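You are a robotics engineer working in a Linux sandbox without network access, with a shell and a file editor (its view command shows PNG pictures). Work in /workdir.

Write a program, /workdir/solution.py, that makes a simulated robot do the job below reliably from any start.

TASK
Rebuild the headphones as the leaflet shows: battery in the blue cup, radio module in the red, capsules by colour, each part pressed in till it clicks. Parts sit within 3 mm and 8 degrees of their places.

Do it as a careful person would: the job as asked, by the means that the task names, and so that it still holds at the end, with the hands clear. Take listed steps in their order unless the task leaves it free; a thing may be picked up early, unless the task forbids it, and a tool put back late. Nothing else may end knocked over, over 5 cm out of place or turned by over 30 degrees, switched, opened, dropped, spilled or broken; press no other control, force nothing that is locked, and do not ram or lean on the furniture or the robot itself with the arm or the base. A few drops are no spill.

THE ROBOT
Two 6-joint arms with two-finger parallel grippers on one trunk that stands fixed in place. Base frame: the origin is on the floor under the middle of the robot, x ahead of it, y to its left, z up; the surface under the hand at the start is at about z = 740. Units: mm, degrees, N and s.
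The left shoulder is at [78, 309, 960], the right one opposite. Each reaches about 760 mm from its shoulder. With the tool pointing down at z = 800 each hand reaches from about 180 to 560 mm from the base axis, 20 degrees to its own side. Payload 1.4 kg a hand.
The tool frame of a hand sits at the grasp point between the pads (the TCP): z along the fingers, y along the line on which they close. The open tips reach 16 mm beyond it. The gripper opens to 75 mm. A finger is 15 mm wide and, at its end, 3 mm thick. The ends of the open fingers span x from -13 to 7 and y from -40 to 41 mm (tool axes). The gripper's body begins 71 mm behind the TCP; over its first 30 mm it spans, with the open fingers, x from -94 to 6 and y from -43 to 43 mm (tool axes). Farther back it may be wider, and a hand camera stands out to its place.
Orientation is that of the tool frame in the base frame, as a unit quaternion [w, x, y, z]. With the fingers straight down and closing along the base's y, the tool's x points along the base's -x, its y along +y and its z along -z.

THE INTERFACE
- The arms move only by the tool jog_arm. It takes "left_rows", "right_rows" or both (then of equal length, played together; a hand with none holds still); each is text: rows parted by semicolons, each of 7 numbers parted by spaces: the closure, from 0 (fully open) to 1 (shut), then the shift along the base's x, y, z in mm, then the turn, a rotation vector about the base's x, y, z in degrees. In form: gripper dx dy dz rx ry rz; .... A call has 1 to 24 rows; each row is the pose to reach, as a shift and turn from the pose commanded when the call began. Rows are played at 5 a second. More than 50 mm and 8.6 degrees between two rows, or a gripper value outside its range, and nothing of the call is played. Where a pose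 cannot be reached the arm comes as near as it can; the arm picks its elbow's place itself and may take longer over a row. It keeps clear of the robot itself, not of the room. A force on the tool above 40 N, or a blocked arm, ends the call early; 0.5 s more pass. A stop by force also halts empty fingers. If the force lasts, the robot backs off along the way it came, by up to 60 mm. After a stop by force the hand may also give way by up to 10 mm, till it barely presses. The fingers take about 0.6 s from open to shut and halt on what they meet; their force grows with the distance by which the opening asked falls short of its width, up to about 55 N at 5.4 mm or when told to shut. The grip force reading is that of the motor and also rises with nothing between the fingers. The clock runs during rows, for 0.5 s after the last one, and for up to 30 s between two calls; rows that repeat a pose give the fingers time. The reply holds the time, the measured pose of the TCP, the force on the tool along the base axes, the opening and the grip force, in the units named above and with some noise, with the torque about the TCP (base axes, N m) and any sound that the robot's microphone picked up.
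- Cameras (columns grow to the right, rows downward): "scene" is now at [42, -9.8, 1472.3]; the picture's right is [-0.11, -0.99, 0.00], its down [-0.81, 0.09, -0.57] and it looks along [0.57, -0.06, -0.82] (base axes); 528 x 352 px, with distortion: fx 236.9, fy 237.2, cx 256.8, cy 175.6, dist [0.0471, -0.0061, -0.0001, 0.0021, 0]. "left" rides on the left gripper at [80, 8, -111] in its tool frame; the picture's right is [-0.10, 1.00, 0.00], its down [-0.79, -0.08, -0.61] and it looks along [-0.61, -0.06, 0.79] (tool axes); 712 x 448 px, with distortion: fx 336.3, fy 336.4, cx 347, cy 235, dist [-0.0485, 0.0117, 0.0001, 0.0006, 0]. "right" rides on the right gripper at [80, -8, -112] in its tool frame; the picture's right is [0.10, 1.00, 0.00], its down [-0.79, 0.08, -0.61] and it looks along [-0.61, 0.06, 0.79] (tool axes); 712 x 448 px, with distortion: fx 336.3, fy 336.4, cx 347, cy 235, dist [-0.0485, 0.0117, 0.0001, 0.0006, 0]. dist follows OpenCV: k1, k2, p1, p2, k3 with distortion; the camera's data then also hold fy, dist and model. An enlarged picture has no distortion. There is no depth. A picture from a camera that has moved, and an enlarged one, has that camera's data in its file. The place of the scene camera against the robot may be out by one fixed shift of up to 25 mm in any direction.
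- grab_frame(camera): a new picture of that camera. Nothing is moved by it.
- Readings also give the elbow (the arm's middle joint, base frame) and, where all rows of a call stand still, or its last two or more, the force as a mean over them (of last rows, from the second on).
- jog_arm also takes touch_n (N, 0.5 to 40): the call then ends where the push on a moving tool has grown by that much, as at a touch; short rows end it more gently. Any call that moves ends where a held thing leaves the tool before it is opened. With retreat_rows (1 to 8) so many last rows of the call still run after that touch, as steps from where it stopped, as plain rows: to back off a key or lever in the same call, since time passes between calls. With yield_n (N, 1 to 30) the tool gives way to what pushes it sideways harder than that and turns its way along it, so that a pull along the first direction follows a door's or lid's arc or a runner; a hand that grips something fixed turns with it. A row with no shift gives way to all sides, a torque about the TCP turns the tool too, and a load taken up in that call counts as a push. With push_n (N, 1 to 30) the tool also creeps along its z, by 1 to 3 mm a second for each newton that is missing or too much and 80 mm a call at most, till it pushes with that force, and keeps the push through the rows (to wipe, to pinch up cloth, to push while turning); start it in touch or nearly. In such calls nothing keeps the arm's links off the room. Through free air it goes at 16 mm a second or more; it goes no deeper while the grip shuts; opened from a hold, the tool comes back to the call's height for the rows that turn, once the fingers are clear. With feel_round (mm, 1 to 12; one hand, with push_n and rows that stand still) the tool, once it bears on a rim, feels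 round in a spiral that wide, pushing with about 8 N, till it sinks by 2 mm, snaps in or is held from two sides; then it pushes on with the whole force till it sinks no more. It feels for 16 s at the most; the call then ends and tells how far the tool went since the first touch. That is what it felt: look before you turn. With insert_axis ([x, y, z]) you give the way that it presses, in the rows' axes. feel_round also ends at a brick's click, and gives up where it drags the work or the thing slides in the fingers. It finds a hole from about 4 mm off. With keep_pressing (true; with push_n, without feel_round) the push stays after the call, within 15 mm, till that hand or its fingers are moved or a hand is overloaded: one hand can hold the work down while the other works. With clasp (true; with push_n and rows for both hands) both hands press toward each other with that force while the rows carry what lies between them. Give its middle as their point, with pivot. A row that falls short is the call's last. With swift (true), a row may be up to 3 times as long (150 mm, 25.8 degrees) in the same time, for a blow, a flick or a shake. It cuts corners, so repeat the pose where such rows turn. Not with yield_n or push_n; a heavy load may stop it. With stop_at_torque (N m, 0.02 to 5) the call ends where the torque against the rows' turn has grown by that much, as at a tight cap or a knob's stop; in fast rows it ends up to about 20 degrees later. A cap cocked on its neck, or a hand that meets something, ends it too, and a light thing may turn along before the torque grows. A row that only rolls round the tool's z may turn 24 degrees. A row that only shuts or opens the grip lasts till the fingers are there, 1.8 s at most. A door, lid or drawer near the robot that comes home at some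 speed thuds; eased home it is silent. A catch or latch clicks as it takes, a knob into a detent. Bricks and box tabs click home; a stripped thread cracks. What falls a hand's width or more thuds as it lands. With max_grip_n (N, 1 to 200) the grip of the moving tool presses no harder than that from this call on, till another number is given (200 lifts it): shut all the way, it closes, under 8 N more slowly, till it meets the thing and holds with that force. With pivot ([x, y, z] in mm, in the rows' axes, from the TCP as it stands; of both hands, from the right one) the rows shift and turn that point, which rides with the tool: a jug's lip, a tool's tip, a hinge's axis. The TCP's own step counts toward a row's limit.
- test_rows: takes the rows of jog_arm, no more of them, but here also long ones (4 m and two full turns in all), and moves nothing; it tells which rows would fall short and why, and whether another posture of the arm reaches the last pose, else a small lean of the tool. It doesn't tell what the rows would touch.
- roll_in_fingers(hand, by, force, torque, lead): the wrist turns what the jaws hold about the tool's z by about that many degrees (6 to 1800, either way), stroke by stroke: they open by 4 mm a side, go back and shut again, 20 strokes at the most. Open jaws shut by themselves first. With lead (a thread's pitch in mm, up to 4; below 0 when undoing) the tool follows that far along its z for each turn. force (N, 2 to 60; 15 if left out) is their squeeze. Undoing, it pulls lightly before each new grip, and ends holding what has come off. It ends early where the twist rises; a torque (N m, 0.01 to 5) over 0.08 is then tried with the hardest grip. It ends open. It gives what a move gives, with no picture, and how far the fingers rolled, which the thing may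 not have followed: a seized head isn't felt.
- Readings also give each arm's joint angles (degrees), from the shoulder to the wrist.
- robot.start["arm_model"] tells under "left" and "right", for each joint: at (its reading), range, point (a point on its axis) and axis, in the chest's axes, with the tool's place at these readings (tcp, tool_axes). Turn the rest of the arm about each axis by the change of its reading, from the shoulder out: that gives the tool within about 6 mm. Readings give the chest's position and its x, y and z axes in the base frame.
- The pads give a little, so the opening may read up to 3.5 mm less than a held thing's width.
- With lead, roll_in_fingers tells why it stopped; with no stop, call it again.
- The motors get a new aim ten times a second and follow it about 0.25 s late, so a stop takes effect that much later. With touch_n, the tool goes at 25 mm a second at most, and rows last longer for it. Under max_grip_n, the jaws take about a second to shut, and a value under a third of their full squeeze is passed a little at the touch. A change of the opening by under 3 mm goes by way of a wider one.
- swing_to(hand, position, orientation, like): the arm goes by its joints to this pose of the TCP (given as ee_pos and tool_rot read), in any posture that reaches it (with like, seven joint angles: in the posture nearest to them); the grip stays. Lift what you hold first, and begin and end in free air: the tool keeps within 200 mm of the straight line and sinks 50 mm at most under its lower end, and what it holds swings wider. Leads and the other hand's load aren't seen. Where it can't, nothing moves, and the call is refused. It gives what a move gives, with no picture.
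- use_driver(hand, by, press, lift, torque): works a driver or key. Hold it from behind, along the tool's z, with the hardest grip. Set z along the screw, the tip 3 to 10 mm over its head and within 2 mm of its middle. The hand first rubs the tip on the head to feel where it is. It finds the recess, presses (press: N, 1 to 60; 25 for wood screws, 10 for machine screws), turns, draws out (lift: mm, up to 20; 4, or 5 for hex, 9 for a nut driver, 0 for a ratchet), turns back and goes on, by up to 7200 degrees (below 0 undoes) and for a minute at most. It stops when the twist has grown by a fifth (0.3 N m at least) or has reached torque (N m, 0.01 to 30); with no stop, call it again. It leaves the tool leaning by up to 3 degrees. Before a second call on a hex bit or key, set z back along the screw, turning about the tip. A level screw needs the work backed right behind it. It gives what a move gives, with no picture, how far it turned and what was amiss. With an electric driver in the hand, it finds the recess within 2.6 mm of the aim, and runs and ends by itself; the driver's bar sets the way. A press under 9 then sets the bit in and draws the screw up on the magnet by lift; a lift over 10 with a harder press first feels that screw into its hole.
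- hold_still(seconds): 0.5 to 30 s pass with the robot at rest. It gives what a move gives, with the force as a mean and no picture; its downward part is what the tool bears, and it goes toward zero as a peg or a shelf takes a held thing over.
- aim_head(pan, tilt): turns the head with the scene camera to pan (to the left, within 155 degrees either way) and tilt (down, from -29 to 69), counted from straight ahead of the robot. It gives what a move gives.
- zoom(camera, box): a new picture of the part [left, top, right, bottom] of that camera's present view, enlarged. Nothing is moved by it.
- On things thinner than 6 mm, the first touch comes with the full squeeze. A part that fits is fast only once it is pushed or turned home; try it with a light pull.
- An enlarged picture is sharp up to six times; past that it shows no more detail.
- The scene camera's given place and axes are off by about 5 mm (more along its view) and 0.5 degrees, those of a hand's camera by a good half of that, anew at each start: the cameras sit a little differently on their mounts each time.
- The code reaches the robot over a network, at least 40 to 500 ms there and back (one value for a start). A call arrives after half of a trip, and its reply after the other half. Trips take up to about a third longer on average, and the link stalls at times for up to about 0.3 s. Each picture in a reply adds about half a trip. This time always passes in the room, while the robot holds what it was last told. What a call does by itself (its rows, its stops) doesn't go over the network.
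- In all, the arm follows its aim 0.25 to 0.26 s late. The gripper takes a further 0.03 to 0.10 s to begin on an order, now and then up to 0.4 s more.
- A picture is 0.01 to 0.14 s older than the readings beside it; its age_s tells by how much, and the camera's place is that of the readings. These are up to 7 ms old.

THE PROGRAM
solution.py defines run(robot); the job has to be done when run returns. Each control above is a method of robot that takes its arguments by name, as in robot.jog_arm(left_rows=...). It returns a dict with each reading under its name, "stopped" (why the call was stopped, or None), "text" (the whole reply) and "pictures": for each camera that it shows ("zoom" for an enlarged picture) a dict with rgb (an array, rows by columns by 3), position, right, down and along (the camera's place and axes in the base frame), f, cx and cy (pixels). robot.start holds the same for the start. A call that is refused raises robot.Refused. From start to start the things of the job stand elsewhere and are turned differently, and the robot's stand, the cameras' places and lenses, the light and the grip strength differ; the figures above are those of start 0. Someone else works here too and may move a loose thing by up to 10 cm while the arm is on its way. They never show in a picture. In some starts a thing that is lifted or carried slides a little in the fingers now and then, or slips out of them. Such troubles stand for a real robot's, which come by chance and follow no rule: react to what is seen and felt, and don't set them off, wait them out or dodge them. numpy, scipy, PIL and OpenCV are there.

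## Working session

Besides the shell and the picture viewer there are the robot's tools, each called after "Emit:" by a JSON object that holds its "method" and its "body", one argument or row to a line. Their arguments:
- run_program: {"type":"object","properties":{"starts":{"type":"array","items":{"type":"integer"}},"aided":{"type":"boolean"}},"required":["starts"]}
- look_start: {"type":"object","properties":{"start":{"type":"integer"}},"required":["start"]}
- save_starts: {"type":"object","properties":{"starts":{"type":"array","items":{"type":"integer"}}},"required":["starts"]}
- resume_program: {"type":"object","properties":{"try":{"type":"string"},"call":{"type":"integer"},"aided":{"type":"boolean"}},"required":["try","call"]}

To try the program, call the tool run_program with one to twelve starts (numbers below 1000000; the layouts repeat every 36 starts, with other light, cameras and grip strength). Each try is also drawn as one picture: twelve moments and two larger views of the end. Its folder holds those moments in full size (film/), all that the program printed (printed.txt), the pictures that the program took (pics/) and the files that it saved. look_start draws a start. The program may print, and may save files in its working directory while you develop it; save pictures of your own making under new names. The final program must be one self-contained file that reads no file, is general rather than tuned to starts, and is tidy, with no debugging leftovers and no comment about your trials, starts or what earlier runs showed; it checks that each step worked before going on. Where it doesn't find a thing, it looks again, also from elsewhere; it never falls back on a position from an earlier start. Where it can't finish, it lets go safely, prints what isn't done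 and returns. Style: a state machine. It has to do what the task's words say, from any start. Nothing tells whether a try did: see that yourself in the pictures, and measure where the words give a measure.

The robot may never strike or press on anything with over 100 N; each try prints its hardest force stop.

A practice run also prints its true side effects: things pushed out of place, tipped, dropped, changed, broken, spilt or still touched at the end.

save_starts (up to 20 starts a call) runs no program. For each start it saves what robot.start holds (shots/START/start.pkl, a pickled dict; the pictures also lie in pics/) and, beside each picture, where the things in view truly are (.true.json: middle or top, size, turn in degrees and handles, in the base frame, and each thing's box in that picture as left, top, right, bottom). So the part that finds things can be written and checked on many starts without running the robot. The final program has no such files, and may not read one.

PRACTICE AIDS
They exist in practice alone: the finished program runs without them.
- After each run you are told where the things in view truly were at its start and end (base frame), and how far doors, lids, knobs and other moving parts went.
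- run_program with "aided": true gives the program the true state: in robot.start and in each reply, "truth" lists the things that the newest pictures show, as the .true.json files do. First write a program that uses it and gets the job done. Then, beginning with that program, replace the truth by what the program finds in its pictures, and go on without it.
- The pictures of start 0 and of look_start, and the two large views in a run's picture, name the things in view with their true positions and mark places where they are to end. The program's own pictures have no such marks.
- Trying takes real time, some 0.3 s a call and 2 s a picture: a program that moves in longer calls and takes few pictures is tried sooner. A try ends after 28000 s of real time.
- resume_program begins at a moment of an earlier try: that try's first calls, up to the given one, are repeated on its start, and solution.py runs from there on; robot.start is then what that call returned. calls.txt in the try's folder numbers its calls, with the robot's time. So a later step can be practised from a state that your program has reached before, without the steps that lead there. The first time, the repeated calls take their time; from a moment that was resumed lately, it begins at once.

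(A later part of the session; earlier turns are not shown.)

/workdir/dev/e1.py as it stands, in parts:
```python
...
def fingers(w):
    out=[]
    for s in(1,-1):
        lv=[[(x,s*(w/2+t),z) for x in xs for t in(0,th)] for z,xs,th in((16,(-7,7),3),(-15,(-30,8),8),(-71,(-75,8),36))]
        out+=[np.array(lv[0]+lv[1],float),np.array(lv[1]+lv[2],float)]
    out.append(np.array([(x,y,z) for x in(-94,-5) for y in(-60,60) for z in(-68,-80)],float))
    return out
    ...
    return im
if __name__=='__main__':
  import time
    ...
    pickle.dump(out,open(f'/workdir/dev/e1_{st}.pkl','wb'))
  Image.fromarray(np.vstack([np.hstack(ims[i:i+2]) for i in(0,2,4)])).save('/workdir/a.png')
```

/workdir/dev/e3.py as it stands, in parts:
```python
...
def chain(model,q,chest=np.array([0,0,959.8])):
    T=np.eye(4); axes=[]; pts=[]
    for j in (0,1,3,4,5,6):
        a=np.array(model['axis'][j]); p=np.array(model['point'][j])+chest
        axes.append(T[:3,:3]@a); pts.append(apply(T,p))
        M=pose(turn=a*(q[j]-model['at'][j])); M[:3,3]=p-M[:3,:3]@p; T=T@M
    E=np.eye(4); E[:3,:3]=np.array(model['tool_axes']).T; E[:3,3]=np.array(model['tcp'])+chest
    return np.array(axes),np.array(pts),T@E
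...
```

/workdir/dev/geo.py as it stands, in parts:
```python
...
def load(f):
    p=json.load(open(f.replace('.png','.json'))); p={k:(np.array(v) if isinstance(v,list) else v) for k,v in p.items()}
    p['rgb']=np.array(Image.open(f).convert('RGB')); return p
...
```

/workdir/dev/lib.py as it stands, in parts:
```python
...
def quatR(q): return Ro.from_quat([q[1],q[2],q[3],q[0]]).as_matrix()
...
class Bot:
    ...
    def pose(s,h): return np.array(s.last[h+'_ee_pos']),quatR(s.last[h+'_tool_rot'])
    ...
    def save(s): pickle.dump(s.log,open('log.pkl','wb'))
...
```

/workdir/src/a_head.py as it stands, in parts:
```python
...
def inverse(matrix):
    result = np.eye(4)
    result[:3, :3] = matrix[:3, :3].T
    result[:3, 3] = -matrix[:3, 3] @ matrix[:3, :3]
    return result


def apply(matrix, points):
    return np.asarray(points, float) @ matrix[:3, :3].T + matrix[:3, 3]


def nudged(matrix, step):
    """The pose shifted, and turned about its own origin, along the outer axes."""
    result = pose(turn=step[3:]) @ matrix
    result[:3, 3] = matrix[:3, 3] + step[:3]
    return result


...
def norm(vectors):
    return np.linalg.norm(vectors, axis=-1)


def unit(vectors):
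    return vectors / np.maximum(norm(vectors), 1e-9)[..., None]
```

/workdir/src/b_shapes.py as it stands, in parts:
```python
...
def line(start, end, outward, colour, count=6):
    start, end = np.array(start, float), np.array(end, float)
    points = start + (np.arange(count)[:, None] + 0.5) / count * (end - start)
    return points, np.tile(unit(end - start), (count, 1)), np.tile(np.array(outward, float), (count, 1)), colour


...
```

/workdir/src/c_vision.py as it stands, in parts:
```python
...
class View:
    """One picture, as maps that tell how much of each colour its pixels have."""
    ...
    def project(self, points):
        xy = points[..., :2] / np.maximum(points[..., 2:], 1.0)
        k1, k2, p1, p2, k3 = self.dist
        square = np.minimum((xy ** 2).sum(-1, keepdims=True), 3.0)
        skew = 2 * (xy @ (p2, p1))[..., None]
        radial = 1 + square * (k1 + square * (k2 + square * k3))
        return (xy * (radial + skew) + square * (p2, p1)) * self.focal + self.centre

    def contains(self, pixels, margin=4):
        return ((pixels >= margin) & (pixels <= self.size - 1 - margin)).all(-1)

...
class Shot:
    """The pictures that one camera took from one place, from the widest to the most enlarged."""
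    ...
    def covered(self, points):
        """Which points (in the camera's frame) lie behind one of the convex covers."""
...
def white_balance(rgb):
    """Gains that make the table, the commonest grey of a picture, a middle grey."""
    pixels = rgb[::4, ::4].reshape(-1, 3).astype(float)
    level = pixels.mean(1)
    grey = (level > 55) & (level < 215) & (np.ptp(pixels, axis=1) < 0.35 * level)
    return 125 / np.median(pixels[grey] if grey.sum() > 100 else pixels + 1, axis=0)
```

```bash
cd /workdir; cat > dev/e4.py <<'E'
import sys; sys.path.insert(0,'/workdir/dev')
from e3 import *
st=int(sys.argv[1]); h=sys.argv[2]
out=pickle.load(open(f'/workdir/dev/e1_{st}.pkl','rb')); start=pickle.load(open(f'/workdir/runs/010_start{st}/aims.pkl','rb'))[1]
os_=[o for o in out if o['h']==h]; model=start['arm_model'][h]; prev=None
for i,o in enumerate(os_[:40]):
    ax,pt,E=chain(model,o['q']); c=o['read'][:3,3]; J=np.vstack([np.cross(ax,c-pt).T*np.pi/180,ax.T])
    A=np.eye(4); A[:3,3],A[:3,:3]=o['aim']
    lag=np.linalg.solve(J,gap(o['read'],A))
    if prev is not None:
        mv=np.linalg.solve(J,gap(prev['read'],o['read'])) if i%4 else (np.array(o['q'])-prev['q'])[[0,1,3,4,5,6]]
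        print('%2d'%i,'moved',' '.join('%6.2f'%x for x in mv),'  lag',' '.join('%5.2f'%x for x in lag),' fk',gap(E,o['read'])[:3].round(1))
    prev=o
E
python3 dev/e4.py 5 right; python3 dev/e4.py 0 left | head -24
```

```text
 1 moved  -0.11   0.04  -0.13   0.17   0.05   0.02   lag -0.06 -0.39  0.67 -0.37  0.36  0.09  fk [-0.1 -0.3 -0.3]
 2 moved  -0.02   0.08  -0.44   0.18   0.03  -0.06   lag -0.11 -0.12  0.45 -0.28  0.32  0.08  fk [-0.5  0.2 -0.4]
 3 moved  -0.03   0.67   0.96  -1.48  -0.04   0.00   lag -0.07 -0.11  1.02 -1.01  0.36  0.08  fk [ 0.6 -0.   0.1]
 4 moved -28.50   2.00  -9.20  15.10 -19.30 -32.40   lag -0.09  0.56 -0.81  0.96 -0.34 -0.10  fk [-0.6 -0.2 -0.2]
 5 moved  -0.02   0.02   0.19  -0.06   0.04  -0.02   lag -0.17  0.47 -0.32  0.42 -0.39 -0.17  fk [-0.1 -0.1  0.4]
 6 moved   0.03   0.21   0.69  -0.23   0.03   0.05   lag -0.15  0.09 -0.50  0.31 -0.41 -0.17  fk [-0.1 -0.2  0. ]
 7 moved   0.00   0.21   1.49  -1.96   0.01  -0.00   lag -0.15  0.33 -0.09 -0.09 -0.42 -0.17  fk [ 0.1 -0.1  0.4]
 8 moved   2.10 -20.30  43.30 -30.70 -22.60 -79.30   lag -0.16 -0.42  0.15  0.22 -0.26 -0.33  fk [-0.   0.3  0.3]
 9 moved  -0.43   0.06   0.51  -0.29  -0.08  -0.47   lag -0.14 -0.28  0.18 -0.07 -0.27 -0.29  fk [-0.4  0.  -0.5]
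10 moved  -0.17  -0.03   0.07   0.13   0.00  -0.12   lag -0.19 -0.38  0.12 -0.01 -0.32 -0.39  fk [ 0.  -0.3 -0.2]
11 moved  -0.04   0.66   0.78  -2.01  -0.03  -0.19   lag -0.14  0.34  0.21 -0.27 -0.29 -0.20  fk [-0.   0.2  0.2]
12 moved  21.30   3.20 -29.20  35.90  33.90 132.20   lag  0.18  0.14 -0.01 -0.01  0.15  0.31  fk [0.3 0.3 0.3]
13 moved   0.52  -0.05   0.61  -0.16   0.01   0.57   lag  0.13 -0.40  0.66 -0.41  0.16  0.23  fk [ 0.1 -0.3 -0.3]
14 moved  -0.02   0.01   0.36  -0.79   0.07  -0.08   lag -0.06  0.17  0.48 -0.43  0.07  0.09  fk [-0.3  0.2  0.6]
15 moved   0.03   0.51   1.92  -2.42   0.00   0.03   lag -0.09  0.17  0.48 -0.44  0.07  0.06  fk [-0.7 -0.1 -0.3]
16 moved  -7.70  -1.70  19.60 -11.80   3.50  20.00   lag -0.35 -0.18 -0.07 -0.15  0.22  0.13  fk [0.3 0.3 0.7]
17 moved   0.01   0.57  -0.04  -0.70  -0.08   0.35   lag  0.02  0.34 -0.15 -0.29  0.28  0.18  fk [-0.  -0.2  0.2]
18 moved   0.08   0.50  -0.06  -0.79   0.01   0.02   lag  0.00  0.25  0.30 -0.29  0.27  0.22  fk [-0.  -0.4  0.2]
19 moved  -0.05   1.12   1.12  -2.28   0.11  -0.05   lag  0.05  0.48 -0.01 -0.15  0.16  0.27  fk [-0.2 -0.5 -0. ]
20 moved -10.80  -1.70  -9.70 -12.30 -10.80 -82.40   lag -0.29 -0.06 -0.49  0.28 -0.55 -0.24  fk [-0.2  0.3  0.1]
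21 moved  -0.90   0.46  -0.83  -0.24  -0.33  -0.78   lag -0.29  0.65 -0.71  0.32 -0.57 -0.29  fk [ 0.2 -0.4  0.5]
22 moved  -0.38   0.25  -0.04   0.00  -0.16  -0.45   lag -0.30  0.48 -0.43 -0.03 -0.56 -0.20  fk [ 0.1 -0.1  0.3]
23 moved  -0.02   1.04   0.71  -2.11   0.05   0.06   lag -0.28  0.40  0.12 -0.15 -0.61 -0.26  fk [-0.3  0.3  0.3]
24 moved   5.20   2.20   0.60  -4.80   1.10   1.60   lag -0.08  0.46  0.10 -0.38 -0.01  0.31  fk [-0.2  0.3  0.1]
25 moved   0.59   0.36  -0.08   0.02   0.13   0.60   lag  0.02  0.26 -0.07 -0.22  0.14  0.34  fk [ 0.2 -0.4  0.3]
26 moved   0.12   0.17  -0.06  -0.00  -0.03   0.02   lag  0.05  0.41 -0.25 -0.28  0.23  0.46  fk [0.  0.1 0. ]
27 moved   0.05   1.22   0.35  -1.93   0.11   0.09   lag  0.00  0.36  0.33 -0.44  0.12  0.37  fk [-0.3  0.  -0.3]
28 moved  -3.70  -9.50   5.90  10.30  -5.10  -9.50   lag -0.28 -0.53  0.27  0.11 -0.33 -0.11  fk [-0.6  0.1 -0.3]
29 moved  -0.08  -0.08  -1.28   1.47  -0.07  -0.07   lag -0.17 -0.30 -0.13  0.17 -0.25 -0.02  fk [-0.1 -0.3 -0. ]
30 moved  -0.06  -0.06   0.06  -0.06   0.13  -0.09   lag -0.35 -0.34  0.08  0.07 -0.45 -0.16  fk [-0.  -0.4  0.2]
31 moved  -0.19   0.57   0.75  -1.73  -0.14  -0.18   lag -0.16  0.07  0.68 -0.53 -0.32  0.02  fk [0.4 0.5 0.5]
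32 moved   3.40  21.60 -35.50  30.40  -6.90 -85.80   lag  0.00  0.59 -0.67  0.76 -0.00 -0.34  fk [-0.4  0.1 -0.3]
33 moved  -0.04   0.37  -0.07  -0.03  -0.04  -0.20   lag -0.04  0.80 -1.04  0.66  0.03 -0.21  fk [-0.2  0.  -0.2]
34 moved  -0.32   3.05  -5.13   1.74  -0.01  -0.40   lag -0.17  0.81 -0.96  0.94  0.04 -0.25  fk [-0.   0.3  0.6]
35 moved  -0.01   0.67   1.14  -1.67  -0.07  -0.01   lag -0.16  0.72 -0.47  0.39  0.11 -0.24  fk [ 0.5 -0.2  0.3]
36 moved -10.10 -23.40  38.60 -18.30   9.30 125.80   lag -0.16 -0.61  0.49 -0.50  0.31  0.16  fk [-0.3  0.2  0.4]
37 moved  -0.23   0.01  -0.65   0.22   0.03  -0.02   lag -0.12 -0.13 -0.07 -0.02  0.26 -0.01  fk [-0.1 -0.   0.2]
38 moved   0.61   0.05  -1.14   1.39  -0.01   0.63   lag  0.14 -0.60  0.27 -0.12  0.35  0.24  fk [-0.   0.2  0.2]
39 moved  -0.00   0.24   0.99  -1.87  -0.06   0.09   lag  0.15  0.20  0.52 -0.53  0.40  0.16  fk [ 0.2 -0.3  0.3]
 1 moved  -0.15   0.28   0.09  -0.32  -0.16  -0.02   lag  0.25  0.92 -1.10  0.36  0.09  0.19  fk [-0.1  0.3  0. ]
 2 moved   0.29   1.16  -1.30   0.15   0.02   0.16   lag  0.28  0.76 -0.93  0.36  0.10  0.34  fk [-0.2  0.6  0.1]
 3 moved   0.08   0.77   0.97  -2.09   0.07   0.07   lag  0.20  0.64 -0.09 -0.01  0.03  0.27  fk [-0.  -0.   0.4]
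 4 moved   8.40   9.50 -17.80  13.90   3.40  84.10   lag -0.02  0.12  0.15  0.02  0.04  0.06  fk [-0.4 -0.2  0.4]
 5 moved  -0.03   0.45  -0.28   0.05   0.06  -0.02   lag  0.14  0.00  0.41 -0.33 -0.02  0.21  fk [-0.4 -0.2  0.1]
 6 moved   0.10  -0.04  -0.26   0.68  -0.03   0.27   lag  0.03 -0.31 -0.01  0.02  0.00 -0.07  fk [-0.4 -0.2 -0.1]
 7 moved   0.10   0.12   1.90  -2.16   0.08   0.10   lag -0.07 -0.03  0.18 -0.31 -0.08 -0.17  fk [-0.2 -0.1  0.2]
 8 moved -11.00   9.60 -14.10 -13.60 -14.20 -137.80   lag -0.07  0.27 -0.18  0.20 -0.33 -0.37  fk [0.3 0.2 0.4]
 9 moved  -0.02   0.85  -1.81   1.08  -0.01  -0.03   lag -0.05  0.21  0.04 -0.07 -0.32 -0.34  fk [-0.3 -0.3 -0.4]
10 moved   0.06   0.07  -0.00  -0.05   0.01  -0.04   lag -0.05  0.28 -0.07 -0.05 -0.31 -0.24  fk [ 0.2 -0.1 -0. ]
11 moved  -0.03   0.28   2.13  -2.41   0.00   0.07   lag -0.02  0.31 -0.02 -0.12 -0.31 -0.31  fk [0.2 0.1 0. ]
12 moved  17.50 -25.60  40.20 -21.70  14.10  40.80   lag  0.23 -0.50  0.16 -0.01  0.14  0.04  fk [-0.1 -0.3  0.5]
13 moved   0.71  -0.11   0.06  -0.01   0.31   0.49   lag  0.13 -0.20 -0.30  0.27  0.07  0.10  fk [-0.1  0.1  0.2]
14 moved  -0.20  -0.01  -0.03  -0.05   0.03   0.05   lag -0.11  0.09 -0.80  0.53 -0.13 -0.35  fk [ 0.1 -0.1  0.1]
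15 moved  -0.04   0.46   0.80  -1.99  -0.13  -0.08   lag -0.07  0.53  0.01  0.03  0.00 -0.27  fk [ 0.   0.1 -0.3]
16 moved  -6.60   2.70  -1.80   4.20  -6.10 -14.60   lag  0.04  0.58 -0.57  0.61 -0.16 -0.37  fk [0.4 0.2 0.7]
17 moved   0.22   0.76  -0.63   0.14   0.07  -0.01   lag  0.17  0.62 -0.71  0.44 -0.11 -0.03  fk [ 0.   0.2 -0.3]
18 moved  -0.00   1.53  -1.71   0.18  -0.00  -0.00   lag  0.10  0.58 -0.72  0.48 -0.13 -0.10  fk [-0.3 -0.1  0.5]
19 moved  -0.04   0.98   0.61  -1.86  -0.03   0.07   lag  0.14  0.61  0.02 -0.02 -0.11 -0.17  fk [ 0.  -0.5  0.7]
20 moved   3.90  24.90 -48.50  36.30  -6.00 -45.10   lag  0.26  1.19 -1.64  0.84  0.08 -0.05  fk [-0.   0.1 -0.2]
21 moved  -0.24   0.97  -0.84   0.14  -0.04  -0.58   lag  0.13  0.54 -0.32 -0.06  0.08  0.15  fk [0.3 0.2 0.3]
22 moved  -0.78   0.15   1.22  -0.71   0.07  -0.66   lag -0.02 -0.14 -0.04 -0.21 -0.07 -0.12  fk [0.4 0.1 0.3]
23 moved   0.01   0.14   1.82  -2.41  -0.02  -0.13   lag -0.03 -0.06  0.47 -0.34 -0.05  0.00  fk [0.3 0.  0.7]
24 moved -19.90  -4.90   2.10   9.80 -15.20 -45.20   lag -0.06  0.90 -1.13  0.79 -0.30 -0.34  fk [ 0.2 -0.4  0.1]
```

```bash
cd /workdir; cat > dev/e5.py <<'E'
import sys; sys.path.insert(0,'/workdir/dev')
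from e1 import *
import gc
data=[]
for st in(0,5,7):
    log=pickle.load(open(f'/workdir/runs/010_start{st}/log.pkl','rb')); aims,start=pickle.load(open(f'/workdir/runs/010_start{st}/aims.pkl','rb'))
    out=pickle.load(open(f'/workdir/dev/e1_{st}.pkl','rb')); print(len(out),len(aims))
    for k,((n,h,p,R),o) in enumerate(zip(aims,out)):
        if k%4==3 and o['share']>0.75:
            pic=log[n-1][2]['pictures'][h]
            data.append(dict(pic=pic,T=inverse(o['true'])@o['W'],mount=o['mount'],h=h,st=st))
    del log; gc.collect()
pickle.dump(data,open('/workdir/dev/framepics.pkl','wb')); print(len(data))
E
python3 dev/e5.py; cat > dev/e6.py <<'E'
import sys; sys.path.insert(0,'/workdir/dev')
from e1 import *
data=pickle.load(open('/workdir/dev/framepics.pkl','rb'))
def ortho(origin,u,v,nu,nv,res,sel=lambda e:True):
    g=np.array(origin)+np.arange(nv)[:,None,None]*res*np.array(v)+np.arange(nu)[None,:,None]*res*np.array(u)
    ims=[]
    for d in data:
        if not sel(inverse(d['T'])[:3,3]): continue
        V=View(d['pic'],white_balance(d['pic']['rgb'])); X=apply(d['T'],g); px=V.project(X).astype(np.float32)
        sh=Shot(None,[V],[apply(inverse(d['mount']),c) for c in fingers(75)])
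        ok=V.contains(px)&(X[...,2]>30)&~sh.covered(X.reshape(-1,3)).reshape(X.shape[:2])
        im=cv2.remap(V.rgb,px,None,cv2.INTER_LINEAR).astype(np.float16); im[~ok]=np.nan; ims.append(im)
    return np.nan_to_num(np.nanmedian(np.array(ims,np.float32),0)).clip(0,255).astype(np.uint8)
if __name__=='__main__':
  import warnings; warnings.simplefilter('ignore')
  ims=[]
  for z in(4,12,17,22):
    im=ortho((-110,165,z),(1,0,0),(0,-1,0),300,400,.55); im=cv2.resize(im,None,fx=2,fy=2,interpolation=cv2.INTER_CUBIC)
    for y in range(-40,161,20): cv2.putText(im,str(y),(0,int((165-y)/.275)),0,.4,(0,255,0)); cv2.line(im,(30,int((165-y)/.275)),(40,int((165-y)/.275)),(0,255,0))
    for x in range(-100,60,20): cv2.putText(im,str(x),(int((x+110)/.275),795),0,.4,(0,255,0)); cv2.line(im,(int((x+110)/.275),770),(int((x+110)/.275),785),(0,255,0))
    ims.append(im)
  Image.fromarray(np.vstack([np.hstack(ims[:2]),np.hstack(ims[2:])])).save('/workdir/a.png')
E
python3 dev/e6.py
```

```text
128 128
128 128
128 128
90
```

View /workdir/a.png

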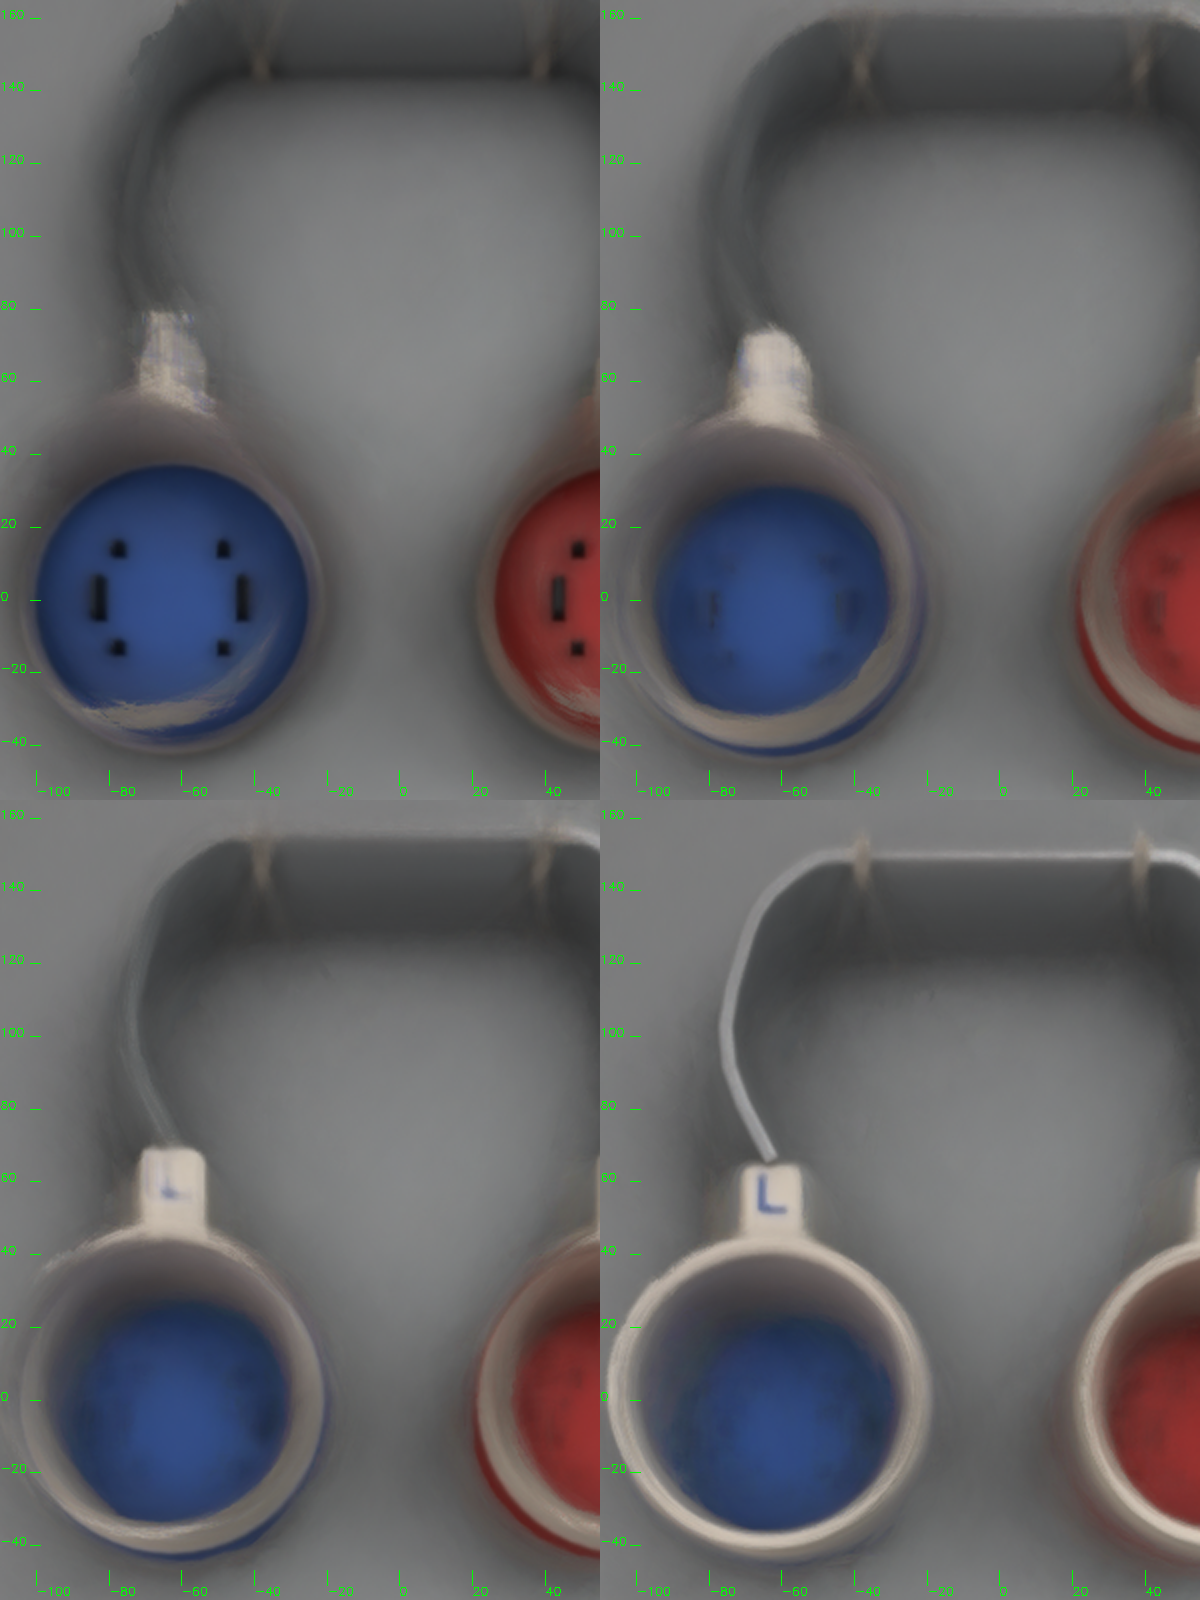

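```bash
cd /workdir; cat > dev/e7.py <<'E'
import sys; sys.path.insert(0,'/workdir/dev')
from e6 import *
import warnings; warnings.simplefilter('ignore')
def lab(im,t,x0,y0,res,step=5,sy=-1):
    im=cv2.resize(im,None,fx=2,fy=2,interpolation=cv2.INTER_CUBIC); r=res/2
    for y in range(-200,200,step):
        v=int(round((y-y0)*sy/r+.5)); cv2.putText(im,str(y),(0,v),0,.35,(0,255,0)); cv2.line(im,(24,v),(34,v),(0,255,0))
    for x in range(-200,200,step*2):
        u=int(round((x-x0)/r+.5)); cv2.putText(im,str(x),(u,im.shape[0]-3),0,.35,(0,255,0)); cv2.line(im,(u,im.shape[0]-22),(u,im.shape[0]-12),(0,255,0))
    cv2.putText(im,t,(200,15),0,.5,(255,255,0)); return im
ims=[]
for z in(20,21,22,23,24,26): ims.append(lab(ortho((-60,162,z),(1,0,0),(0,-1,0),240,100,.25),'z%g'%z,-60,162,.25))
for z in(5,7,9): ims.append(lab(ortho((-93,20,z),(1,0,0),(0,-1,0),240,100,.25),'z%g'%z,-93,20,.25))
ims.append(lab(ortho((-60,148.5,28),(1,0,0),(0,0,-1),240,100,.35,lambda e:e[1]<100),'y148.5',-60,28,.35))
ims.append(lab(ortho((-38,120,28),(0,1,0),(0,0,-1),240,100,.3,lambda e:abs(e[0]+38)>70),'x-38',120,28,.3))
ims.append(lab(ortho((-93,70,21),(1,0,0),(0,-1,0),240,100,.3),'z21',-93,70,.3))
Image.fromarray(np.vstack([np.hstack(ims[i:i+3]) for i in(0,3,6,9)])).save('/workdir/a.png')
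E
python3 dev/e7.py
```

```text
(no output)
```

View /workdir/a.png

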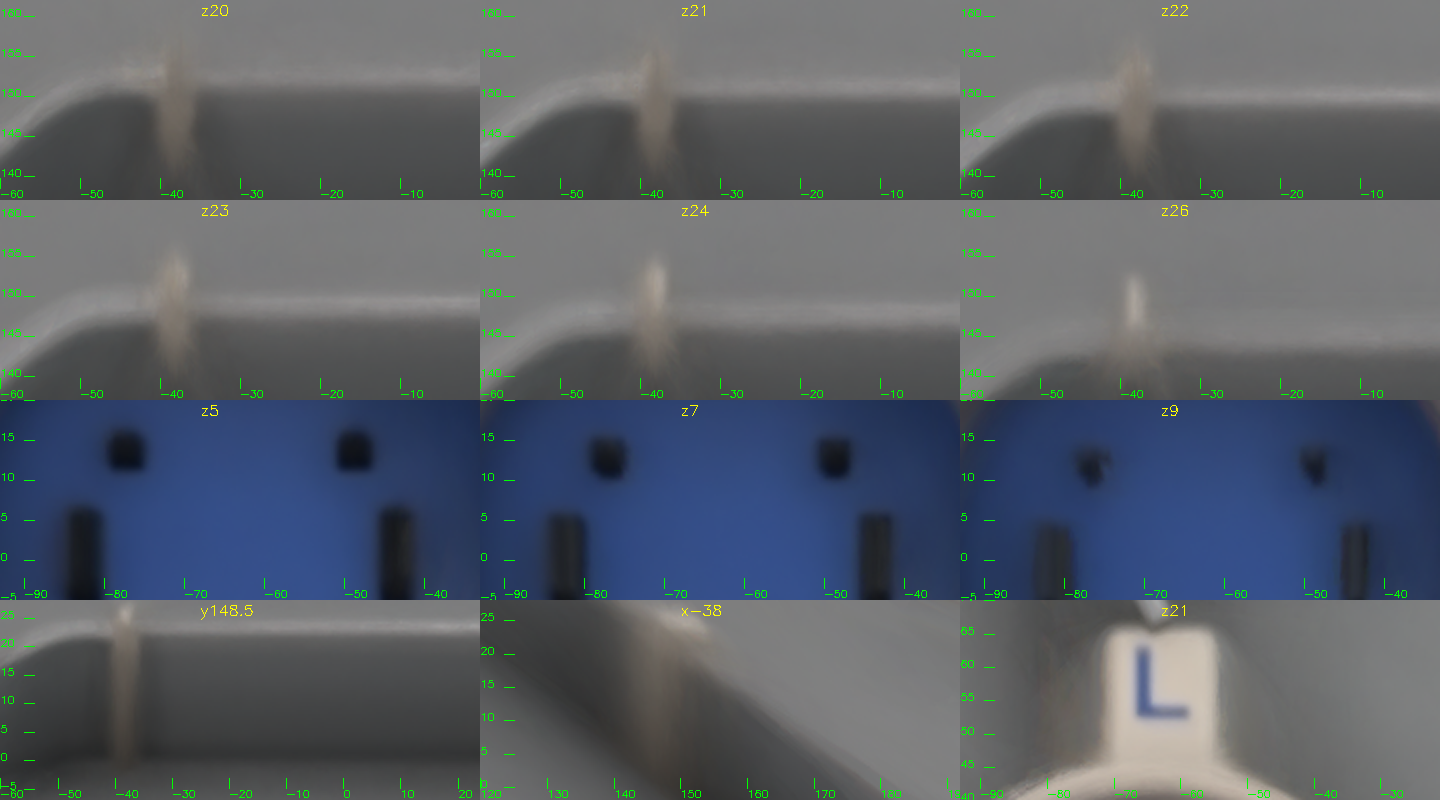

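```bash
cd /workdir; cat > src/d_arm.py <<'E'


# ---------------------------------------------------------------------------- arms

SIDES = {"left": 1, "right": -1}
UPPER_ARM, FOREARM, FOREARM_BEND, WRIST_LINK = 264.0, 252.2, 13.77, 74.0
WRIST = np.array([-44.0, 0.0, -166.3])
DOWN = pose(turn=(0, 180, 0))
UP = np.array([0.0, 0.0, 1.0])


def shoulder(side):
    return np.array([60.0, 300.0 * SIDES[side], 960.0])


def tool_pose(position, yaw, pitch=0.0, roll=0.0):
    """Fingers down, closing across the direction yaw, their tips swung that way by pitch."""
    return pose(position, (0, 0, yaw)) @ pose(turn=(0, -pitch, 0)) @ pose(turn=(roll, 0, 0)) @ DOWN


class Posture:
    """The angles and axes of the six joints that put the tool at a pose."""

    def __init__(self, side, tool):
        base, wrist, along = shoulder(side), apply(tool, WRIST), tool[:3, 2]
        outward = unit((wrist - base) * (1, 1, 0))
        across = np.array([-outward[1], outward[0], 0.0])
        pitch = np.arctan2(along @ outward, -along[2])
        ahead = np.cos(pitch) * outward + np.sin(pitch) * UP
        root = base + 20 * outward
        knuckle = wrist + WRIST_LINK * (np.cos(pitch) * UP - np.sin(pitch) * outward)
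        self.span = norm(knuckle - root)
        span = np.clip(self.span, 50, UPPER_ARM + FOREARM - 0.5)
        lift = np.arctan2((knuckle - root) @ outward, knuckle[2] - root[2]) \
            - np.arccos((UPPER_ARM ** 2 + span ** 2 - FOREARM ** 2) / (2 * UPPER_ARM * span))
        bend = np.arccos((span ** 2 - UPPER_ARM ** 2 - FOREARM ** 2) / (2 * UPPER_ARM * FOREARM)) + np.radians(FOREARM_BEND)
        elbow = root + UPPER_ARM * (np.sin(lift) * outward + np.cos(lift) * UP)
        self.angles = np.degrees([np.arctan2(outward[1], outward[0]), lift, bend, np.pi - pitch - lift - bend,
                                  np.arcsin(along @ across), np.arctan2(-tool[:3, 1] @ ahead, -tool[:3, 0] @ ahead)])
        self.points = np.array([base, root, elbow, knuckle, wrist, wrist])
        self.axes = np.array([UP, across, across, across, -ahead, along])

    def motions(self, point):
        """How the tool moves at the point for one degree of each joint."""
        return np.vstack([np.radians(np.cross(self.axes, point - self.points)).T, self.axes.T])
E
cat > dev/load.py <<'E'
import glob as _g
exec(compile(''.join(open(_f).read() for _f in sorted(_g.glob('/workdir/src/[a-z]_*.py'))),'/workdir/dev/_all.py','exec'))
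np.set_printoptions(precision=2,suppress=True,linewidth=200)
E
cat > solution.py <<'E'
import sys; sys.path.insert(0,'/workdir/dev')
from load import *
import lib, pickle
def run(robot):
    rs=np.random.default_rng(int(robot.start['left_ee_pos'][0])); h='right'; out=[]
    def rd(r):
        T=np.eye(4); T[:3,:3]=lib.quatR(r[h+'_tool_rot']); T[:3,3]=r[h+'_ee_pos']; return T
    S=dict(aim=rd(robot.start))
    def play(path):
        r=robot.jog_arm(right_rows=';'.join('0 '+' '.join('%.3f'%x for x in gap(S['aim'],p)) for p in path)); S['aim']=path[-1]
        if r['stopped']: print(r['stopped'])
        return rd(r)
    for k in range(18):
        while 1:
            az=rs.uniform(0,45); r=rs.uniform(300,560)
            T=tool_pose((60+r*np.cos(np.radians(az)),-300+r*np.sin(np.radians(az)),850),az+rs.uniform(-80,80),rs.uniform(0,25))
            P=Posture(h,T)
            if P.span<500 and P.angles[3]<82 and T[0,3]>330: break
        d=gap(S['aim'],T); n=int(max(norm(d[:3])/30,norm(d[3:])/7.5))+1
        play([nudged(S['aim'],d*(i+1)/n) for i in range(n)])
        J=P.motions(T[:3,3]); s=np.sign(np.linalg.solve(J,[0,0,-1,0,0,0])+[.01,0,0,0,.01,.01])
        off=-J@(s*[.8,1.,1.3,1.3,1.3,1.3]); aim=T; v=k%3; errs=[]
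        prof=[[1,1]+list(np.linspace(1,0,8)[1:]),[1,1]+list(np.linspace(1,0,14)[1:]**1.5),[1,1]+list(np.linspace(1,0,23)[1:]**1.3)][v]
        for it in range(4):
            R=play([nudged(aim,off*t) for t in prof]); e=gap(T,R); errs.append(e)
            if it<3: aim=nudged(aim,-e)
        for j in range(3):
            a=S['aim']; R=play([nudged(a,np.array([0,0,-(i+1)*[2,1,.5][v],0,0,0])) for i in range([2,4,8][v])]); errs.append(gap(T,R)+[0,0,4*(j+1),0,0,0])
        out.append((v,P.angles,off,np.array(errs)))
    pickle.dump(out,open('out.pkl','wb'))
E
python3 - <<'E'
import sys; sys.path.insert(0,'/workdir/dev')
from load import *
import pickle
o=pickle.load(open('/workdir/dev/e1_5.pkl','rb'))
for k in(0,8,40,70): print(Posture(o[k]['h'],o[k]['read']).angles,o[k]['q'])
E
```

```text
[ 62.61  50.84  62.98  52.01 -22.05 -56.42] [62.6, 50.9, 0.0, 62.9, 52.0, 112.1, 56.4]
[ 36.15  33.63 100.22  32.95  19.85  55.26] [36.1, 33.6, 0.0, 100.3, 32.9, 70.1, -55.3]
[33.32 54.72 59.97 60.34 -0.75 -7.39] [33.3, 54.6, 0.0, 60.2, 60.1, 90.8, 7.4]
[-37.4   29.09  86.17  66.09   5.2  104.27] [37.4, 29.1, 0.0, 86.2, 66.1, 95.2, 104.3]
```

Emit:
{"method": "run_program", "body": {
  "starts": [0,5]
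}}

```text
start 0: the program ran to its end; ended at 411 s after 144 calls; force stops 0; side effects: none; picture: runs/011_start0/film.png
truly, at the start (base frame, mm): bare headphone frame middle [492.0, -20.0, 753.0], turned -84.0 degrees; headphone battery middle [446.0, 140.0, 746.0], turned 76.0 degrees; radio module middle [340.0, -41.0, 746.0], turned 5.0 degrees; baffle ring middle [427.0, 242.0, 748.0], turned 85.0 degrees; blue speaker capsule middle [324.0, 166.0, 748.0], turned 100.0 degrees; ear pad middle [588.0, 228.0, 753.0], turned -101.0 degrees; baffle ring middle [302.0, -152.0, 748.0], turned 174.0 degrees; red speaker capsule middle [304.0, -260.0, 748.0], turned -129.0 degrees; ear pad middle [564.0, -249.0, 753.0], turned -158.0 degrees; headband cushion middle [289.0, 63.0, 753.0], turned 115.0 degrees; wheelhouse roof middle [445.0, -422.0, 751.0], turned -70.0 degrees; blue tape gun middle [464.0, 399.0, 769.0], turned 10.0 degrees; brown carton right bottom flap middle [360.0, 610.0, 744.0], turned to -0.0 degrees (shut 90.0, open 0.0); brown carton back bottom flap middle [356.0, 640.0, 751.0], turned to 0.0 degrees (shut 90.0, open 0.0); wheelhouse middle [430.0, -495.0, 755.0], turned -105.0 degrees; brown carton right wall middle [440.0, 610.0, 744.0], turned to 2.0 degrees (shut 90.0, open 0.0)
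truly, at the end (base frame, mm): bare headphone frame middle [492.0, -20.0, 753.0], turned -84.0 degrees; headphone battery middle [446.0, 140.0, 746.0], turned 76.0 degrees; radio module middle [340.0, -41.0, 746.0], turned 5.0 degrees; baffle ring middle [427.0, 242.0, 748.0], turned 85.0 degrees; blue speaker capsule middle [324.0, 166.0, 748.0], turned 100.0 degrees; ear pad middle [588.0, 228.0, 753.0], turned -101.0 degrees; baffle ring middle [302.0, -152.0, 748.0], turned 174.0 degrees; red speaker capsule middle [304.0, -260.0, 748.0], turned -129.0 degrees; ear pad middle [609.0, -182.0, 753.0], turned -158.0 degrees; headband cushion middle [289.0, 63.0, 753.0], turned 115.0 degrees; wheelhouse roof middle [445.0, -422.0, 751.0], turned -70.0 degrees; deckhouse middle [575.0, -465.0, 755.0], turned -28.0 degrees; wheelhouse middle [430.0, -495.0, 755.0], turned -105.0 degrees; model buoy middle [650.0, -540.0, 759.0], turned -90.0 degrees; blue tape gun middle [464.0, 399.0, 769.0], turned 10.0 degrees; brown carton right bottom flap middle [360.0, 610.0, 744.0], turned to -0.0 degrees (shut 90.0, open 0.0)
truly, parts that move: brown carton right bottom flap turns from 90 (shut) to 0 (open) degrees: -0 at the start, -0 to -0 on the way, -0 at the end; brown carton back bottom flap turns from 90 (shut) to 0 (open) degrees: 0 at the start, 0 to 0 on the way, 0 at the end; brown carton right wall turns from 90 (shut) to 0 (open) degrees: 2 at the start, 2 to 2 on the way, 2 at the end; brown carton back wall turns from 90 (shut) to 0 (open) degrees: 178 at the start, 178 to 178 on the way, 178 at the end

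start 5: the program crashed; ended at 172 s after 67 calls; force stops 0; side effects: none; picture: runs/011_start5/film.png
truly, at the start (base frame, mm): bare headphone frame middle [478.0, 28.0, 753.0], turned -83.0 degrees; headphone battery middle [234.0, 188.0, 746.0], turned -86.0 degrees; radio module middle [285.0, -23.0, 746.0], turned 115.0 degrees; baffle ring middle [403.0, 270.0, 748.0], turned -106.0 degrees; blue speaker capsule middle [293.0, 266.0, 748.0], turned 142.0 degrees; ear pad middle [535.0, 272.0, 753.0], turned -93.0 degrees; baffle ring middle [358.0, -190.0, 748.0], turned 118.0 degrees; red speaker capsule middle [251.0, -189.0, 748.0], turned 78.0 degrees; ear pad middle [482.0, -187.0, 753.0], turned -5.0 degrees; headband cushion middle [274.0, 61.0, 753.0], turned 178.0 degrees; wheelhouse roof middle [395.0, -322.0, 751.0], turned -70.0 degrees; wheelhouse middle [380.0, -395.0, 755.0], turned -105.0 degrees; deckhouse middle [525.0, -365.0, 755.0], turned -28.0 degrees
truly, at the end (base frame, mm): bare headphone frame middle [478.0, 28.0, 753.0], turned -83.0 degrees; headphone battery middle [234.0, 188.0, 746.0], turned -86.0 degrees; radio module middle [285.0, -23.0, 746.0], turned 115.0 degrees; baffle ring middle [403.0, 270.0, 748.0], turned -106.0 degrees; blue speaker capsule middle [293.0, 266.0, 748.0], turned 142.0 degrees; ear pad middle [535.0, 272.0, 753.0], turned -93.0 degrees; baffle ring middle [358.0, -190.0, 748.0], turned 118.0 degrees; red speaker capsule middle [251.0, -189.0, 748.0], turned 78.0 degrees; ear pad middle [482.0, -187.0, 753.0], turned -5.0 degrees; headband cushion middle [274.0, 61.0, 753.0], turned 178.0 degrees; wheelhouse roof middle [395.0, -322.0, 751.0], turned -70.0 degrees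; wheelhouse middle [380.0, -395.0, 755.0], turned -105.0 degrees; deckhouse middle [525.0, -365.0, 755.0], turned -28.0 degrees; model buoy middle [600.0, -440.0, 759.0], turned -90.0 degrees; model sea base middle [422.0, -620.0, 756.0], turned -90.0 degrees
Traceback (most recent call last):
  File "solution.py", line 25, in run
    R=play([nudged(aim,off*t) for t in prof]); e=gap(T,R); errs.append(e)
  File "solution.py", line 10, in play
    r=robot.jog_arm(right_rows=';'.join('0 '+' '.join('%.3f'%x for x in gap(S['aim'],p)) for p in path)); S['aim']=path[-1]
Refused: row 1 steps farther than a row can; nothing moved
```

```bash
cd /workdir; python3 - <<'E'
import pickle,numpy as np
np.set_printoptions(precision=1,suppress=True,linewidth=220)
out=pickle.load(open('runs/011_start0/out.pkl','rb'))
for v,q,off,e in sorted(out,key=lambda o:o[0]):
    a=np.radians(q[0]); r=e[:,:2]@[np.cos(a),np.sin(a)]; t=e[:,:2]@[-np.sin(a),np.cos(a)]
    print(v,q[1:4].round(),'off',off[:3].round(),'rad',r,'tan',t,'z',e[:,2])
E
```

```text
0 [47. 67. 52.] off [ 5. -0. 14.] rad [ 0.7 -0.8  0.6 -1.1  0.6  1.2  0.3] tan [-1.2  0.6 -0.2 -0.9 -0.6 -0.8 -0.9] z [ 3.3 -1.3 -0.6  0.   3.   3.2  1.3]
0 [37. 85. 56.] off [ 4. -2. 12.] rad [-1.7  2.4 -0.  -0.2  1.1  0.2  1. ] tan [ 0.4 -1.1 -0.   0.7  0.9  0.2  0.3] z [-1.1  4.1  0.  -1.1  0.2  0.   0.1]
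0 [ 12. 122.  40.] off [ 4.  1. 10.] rad [ 1.1 -0.1 -0.6  0.2  0.4  0.5 -1.2] tan [-0.1  0.7 -0.5 -0.6 -0.3 -0.1 -0. ] z [ 2.7 -1.3  0.   0.1  0.6  0.9 -0.9]
0 [50. 61. 59.] off [ 4. -3. 14.] rad [ 1.6 -0.7  1.  -0.9 -0.6 -1.5 -0.1] tan [ 0.6 -1.   0.1 -0.3  0.3 -0.  -0.1] z [ 2.3 -0.9  1.3 -2.1 -0.6 -0.5  2. ]
0 [ 15. 117.  34.] off [ 5.  1. 10.] rad [ 1.1 -0.5  0.2  0.6  0.9  0.6  1.3] tan [ 0.2 -0.  -0.5  0.7  0.6  0.2  0.6] z [ 2.1 -0.1 -1.1  1.7  1.5  2.7  1.1]
0 [28. 98. 47.] off [ 5. -0. 11.] rad [ 0.7  0.6  0.6 -0.1 -0.6  0.5 -0.2] tan [ 0.2  0.4 -0.2 -0.3 -0.6 -0.5 -1.6] z [ 2.4 -0.8  0.1 -0.6  0.4  0.1  1.2]
1 [39. 82. 54.] off [ 4. -0. 13.] rad [ 2.1 -0.4 -0.6 -0.1 -1.1 -0.2  0.7] tan [-1.2  0.1 -0.   0.6  0.7  0.3  0.9] z [ 3.4 -0.6  0.4 -0.5 -0.1  1.2 -0.4]
1 [54. 54. 62.] off [ 3. -3. 14.] rad [-1.9  1.   1.6  0.4 -0.2 -0.5  0.5] tan [-0.1 -0.6 -0.3  0.9  1.2  1.   0.1] z [-3.   2.1  3.8  0.4  0.1  0.3  1.1]
1 [34. 89. 52.] off [ 5.  1. 12.] rad [ 1.  -0.4  0.4  0.4 -0.   0.2  1.2] tan [ 0.   0.1 -0.8  0.4  0.9  0.8  0.9] z [1.6 0.  0.2 1.  0.3 1.4 2.5]
1 [45. 71. 55.] off [ 5.  0. 13.] rad [ 0.5  1.1 -0.   0.2  0.1 -0.1 -0.3] tan [ 0.4 -0.8 -0.3 -0.2  0.5  0.7 -0. ] z [ 0.3  2.8 -0.1  0.4  0.1  0.2  0.4]
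1 [57. 49. 67.] off [ 2. -3. 14.] rad [ 1.4 -0.2 -1.1  0.7  0.1 -0.9  1. ] tan [-0.6  0.1  0.6  0.4 -1.7 -1.6  0.4] z [ 3.2  0.1 -1.   1.  -0.4 -3.7 -0.1]
1 [ 23. 107.  37.] off [ 5.  0. 11.] rad [ 1.  -1.1  1.   0.1  0.9  0.4 -0.3] tan [ 0.5 -0.1  0.5 -0.2 -0.6 -0.7  0.3] z [ 2.4 -0.9  0.4  0.1  0.5  0.7  0.4]
2 [ 22. 109.  28.] off [ 6.  1. 12.] rad [ 1.   0.7 -1.3  0.   0.9  0.4  0.8] tan [-0.3  0.2 -0.6 -0.   0.4  0.5  0.2] z [ 2.6 -0.7  0.4 -0.9  0.  -0.4  0.9]
2 [ 24. 106.  50.] off [ 4.  1. 11.] rad [ 0.5  0.   0.1  0.1 -0.3  0.1  0.5] tan [ 0.2 -0.3 -0.6 -0.2 -0.6  0.9  0.5] z [ 1.9  0.9 -1.   0.3 -0.3  1.2  0.8]
2 [40. 80. 52.] off [ 4. -1. 13.] rad [ 0.8 -0.4  1.3 -0.  -0.2 -0.  -1.6] tan [-0.1  0.6 -1.2  1.   0.9  0.8  0.9] z [ 2.2 -0.1  1.4 -0.6  0.4  0.6 -1.4]
2 [37. 86. 56.] off [ 4. -1. 12.] rad [ 0.6 -0.8  1.2  0.  -0.1 -0.8  0.8] tan [-0.4 -0.3  0.3  0.7  1.6  1.1  0.5] z [ 2.  -0.6  0.7 -0.5 -0.3  0.4  2.4]
2 [41. 78. 57.] off [ 5. -1. 12.] rad [ 1.2 -0.8 -0.1 -0.8 -0.7  0.4  0.4] tan [ 0.1  0.3 -0.7  0.8  0.3  1.   1. ] z [ 1.5 -0.3  0.3  0.   1.6  2.1  1.3]
2 [52. 58. 62.] off [ 2. -4. 14.] rad [ 1.3 -1.7  0.  -0.6  0.2  0.5  0.6] tan [-0.2  0.1 -0.3 -0.3  0.3  0.8  1.1] z [ 2.2 -0.5  0.6 -1.7 -1.2  1.   1.3]
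```

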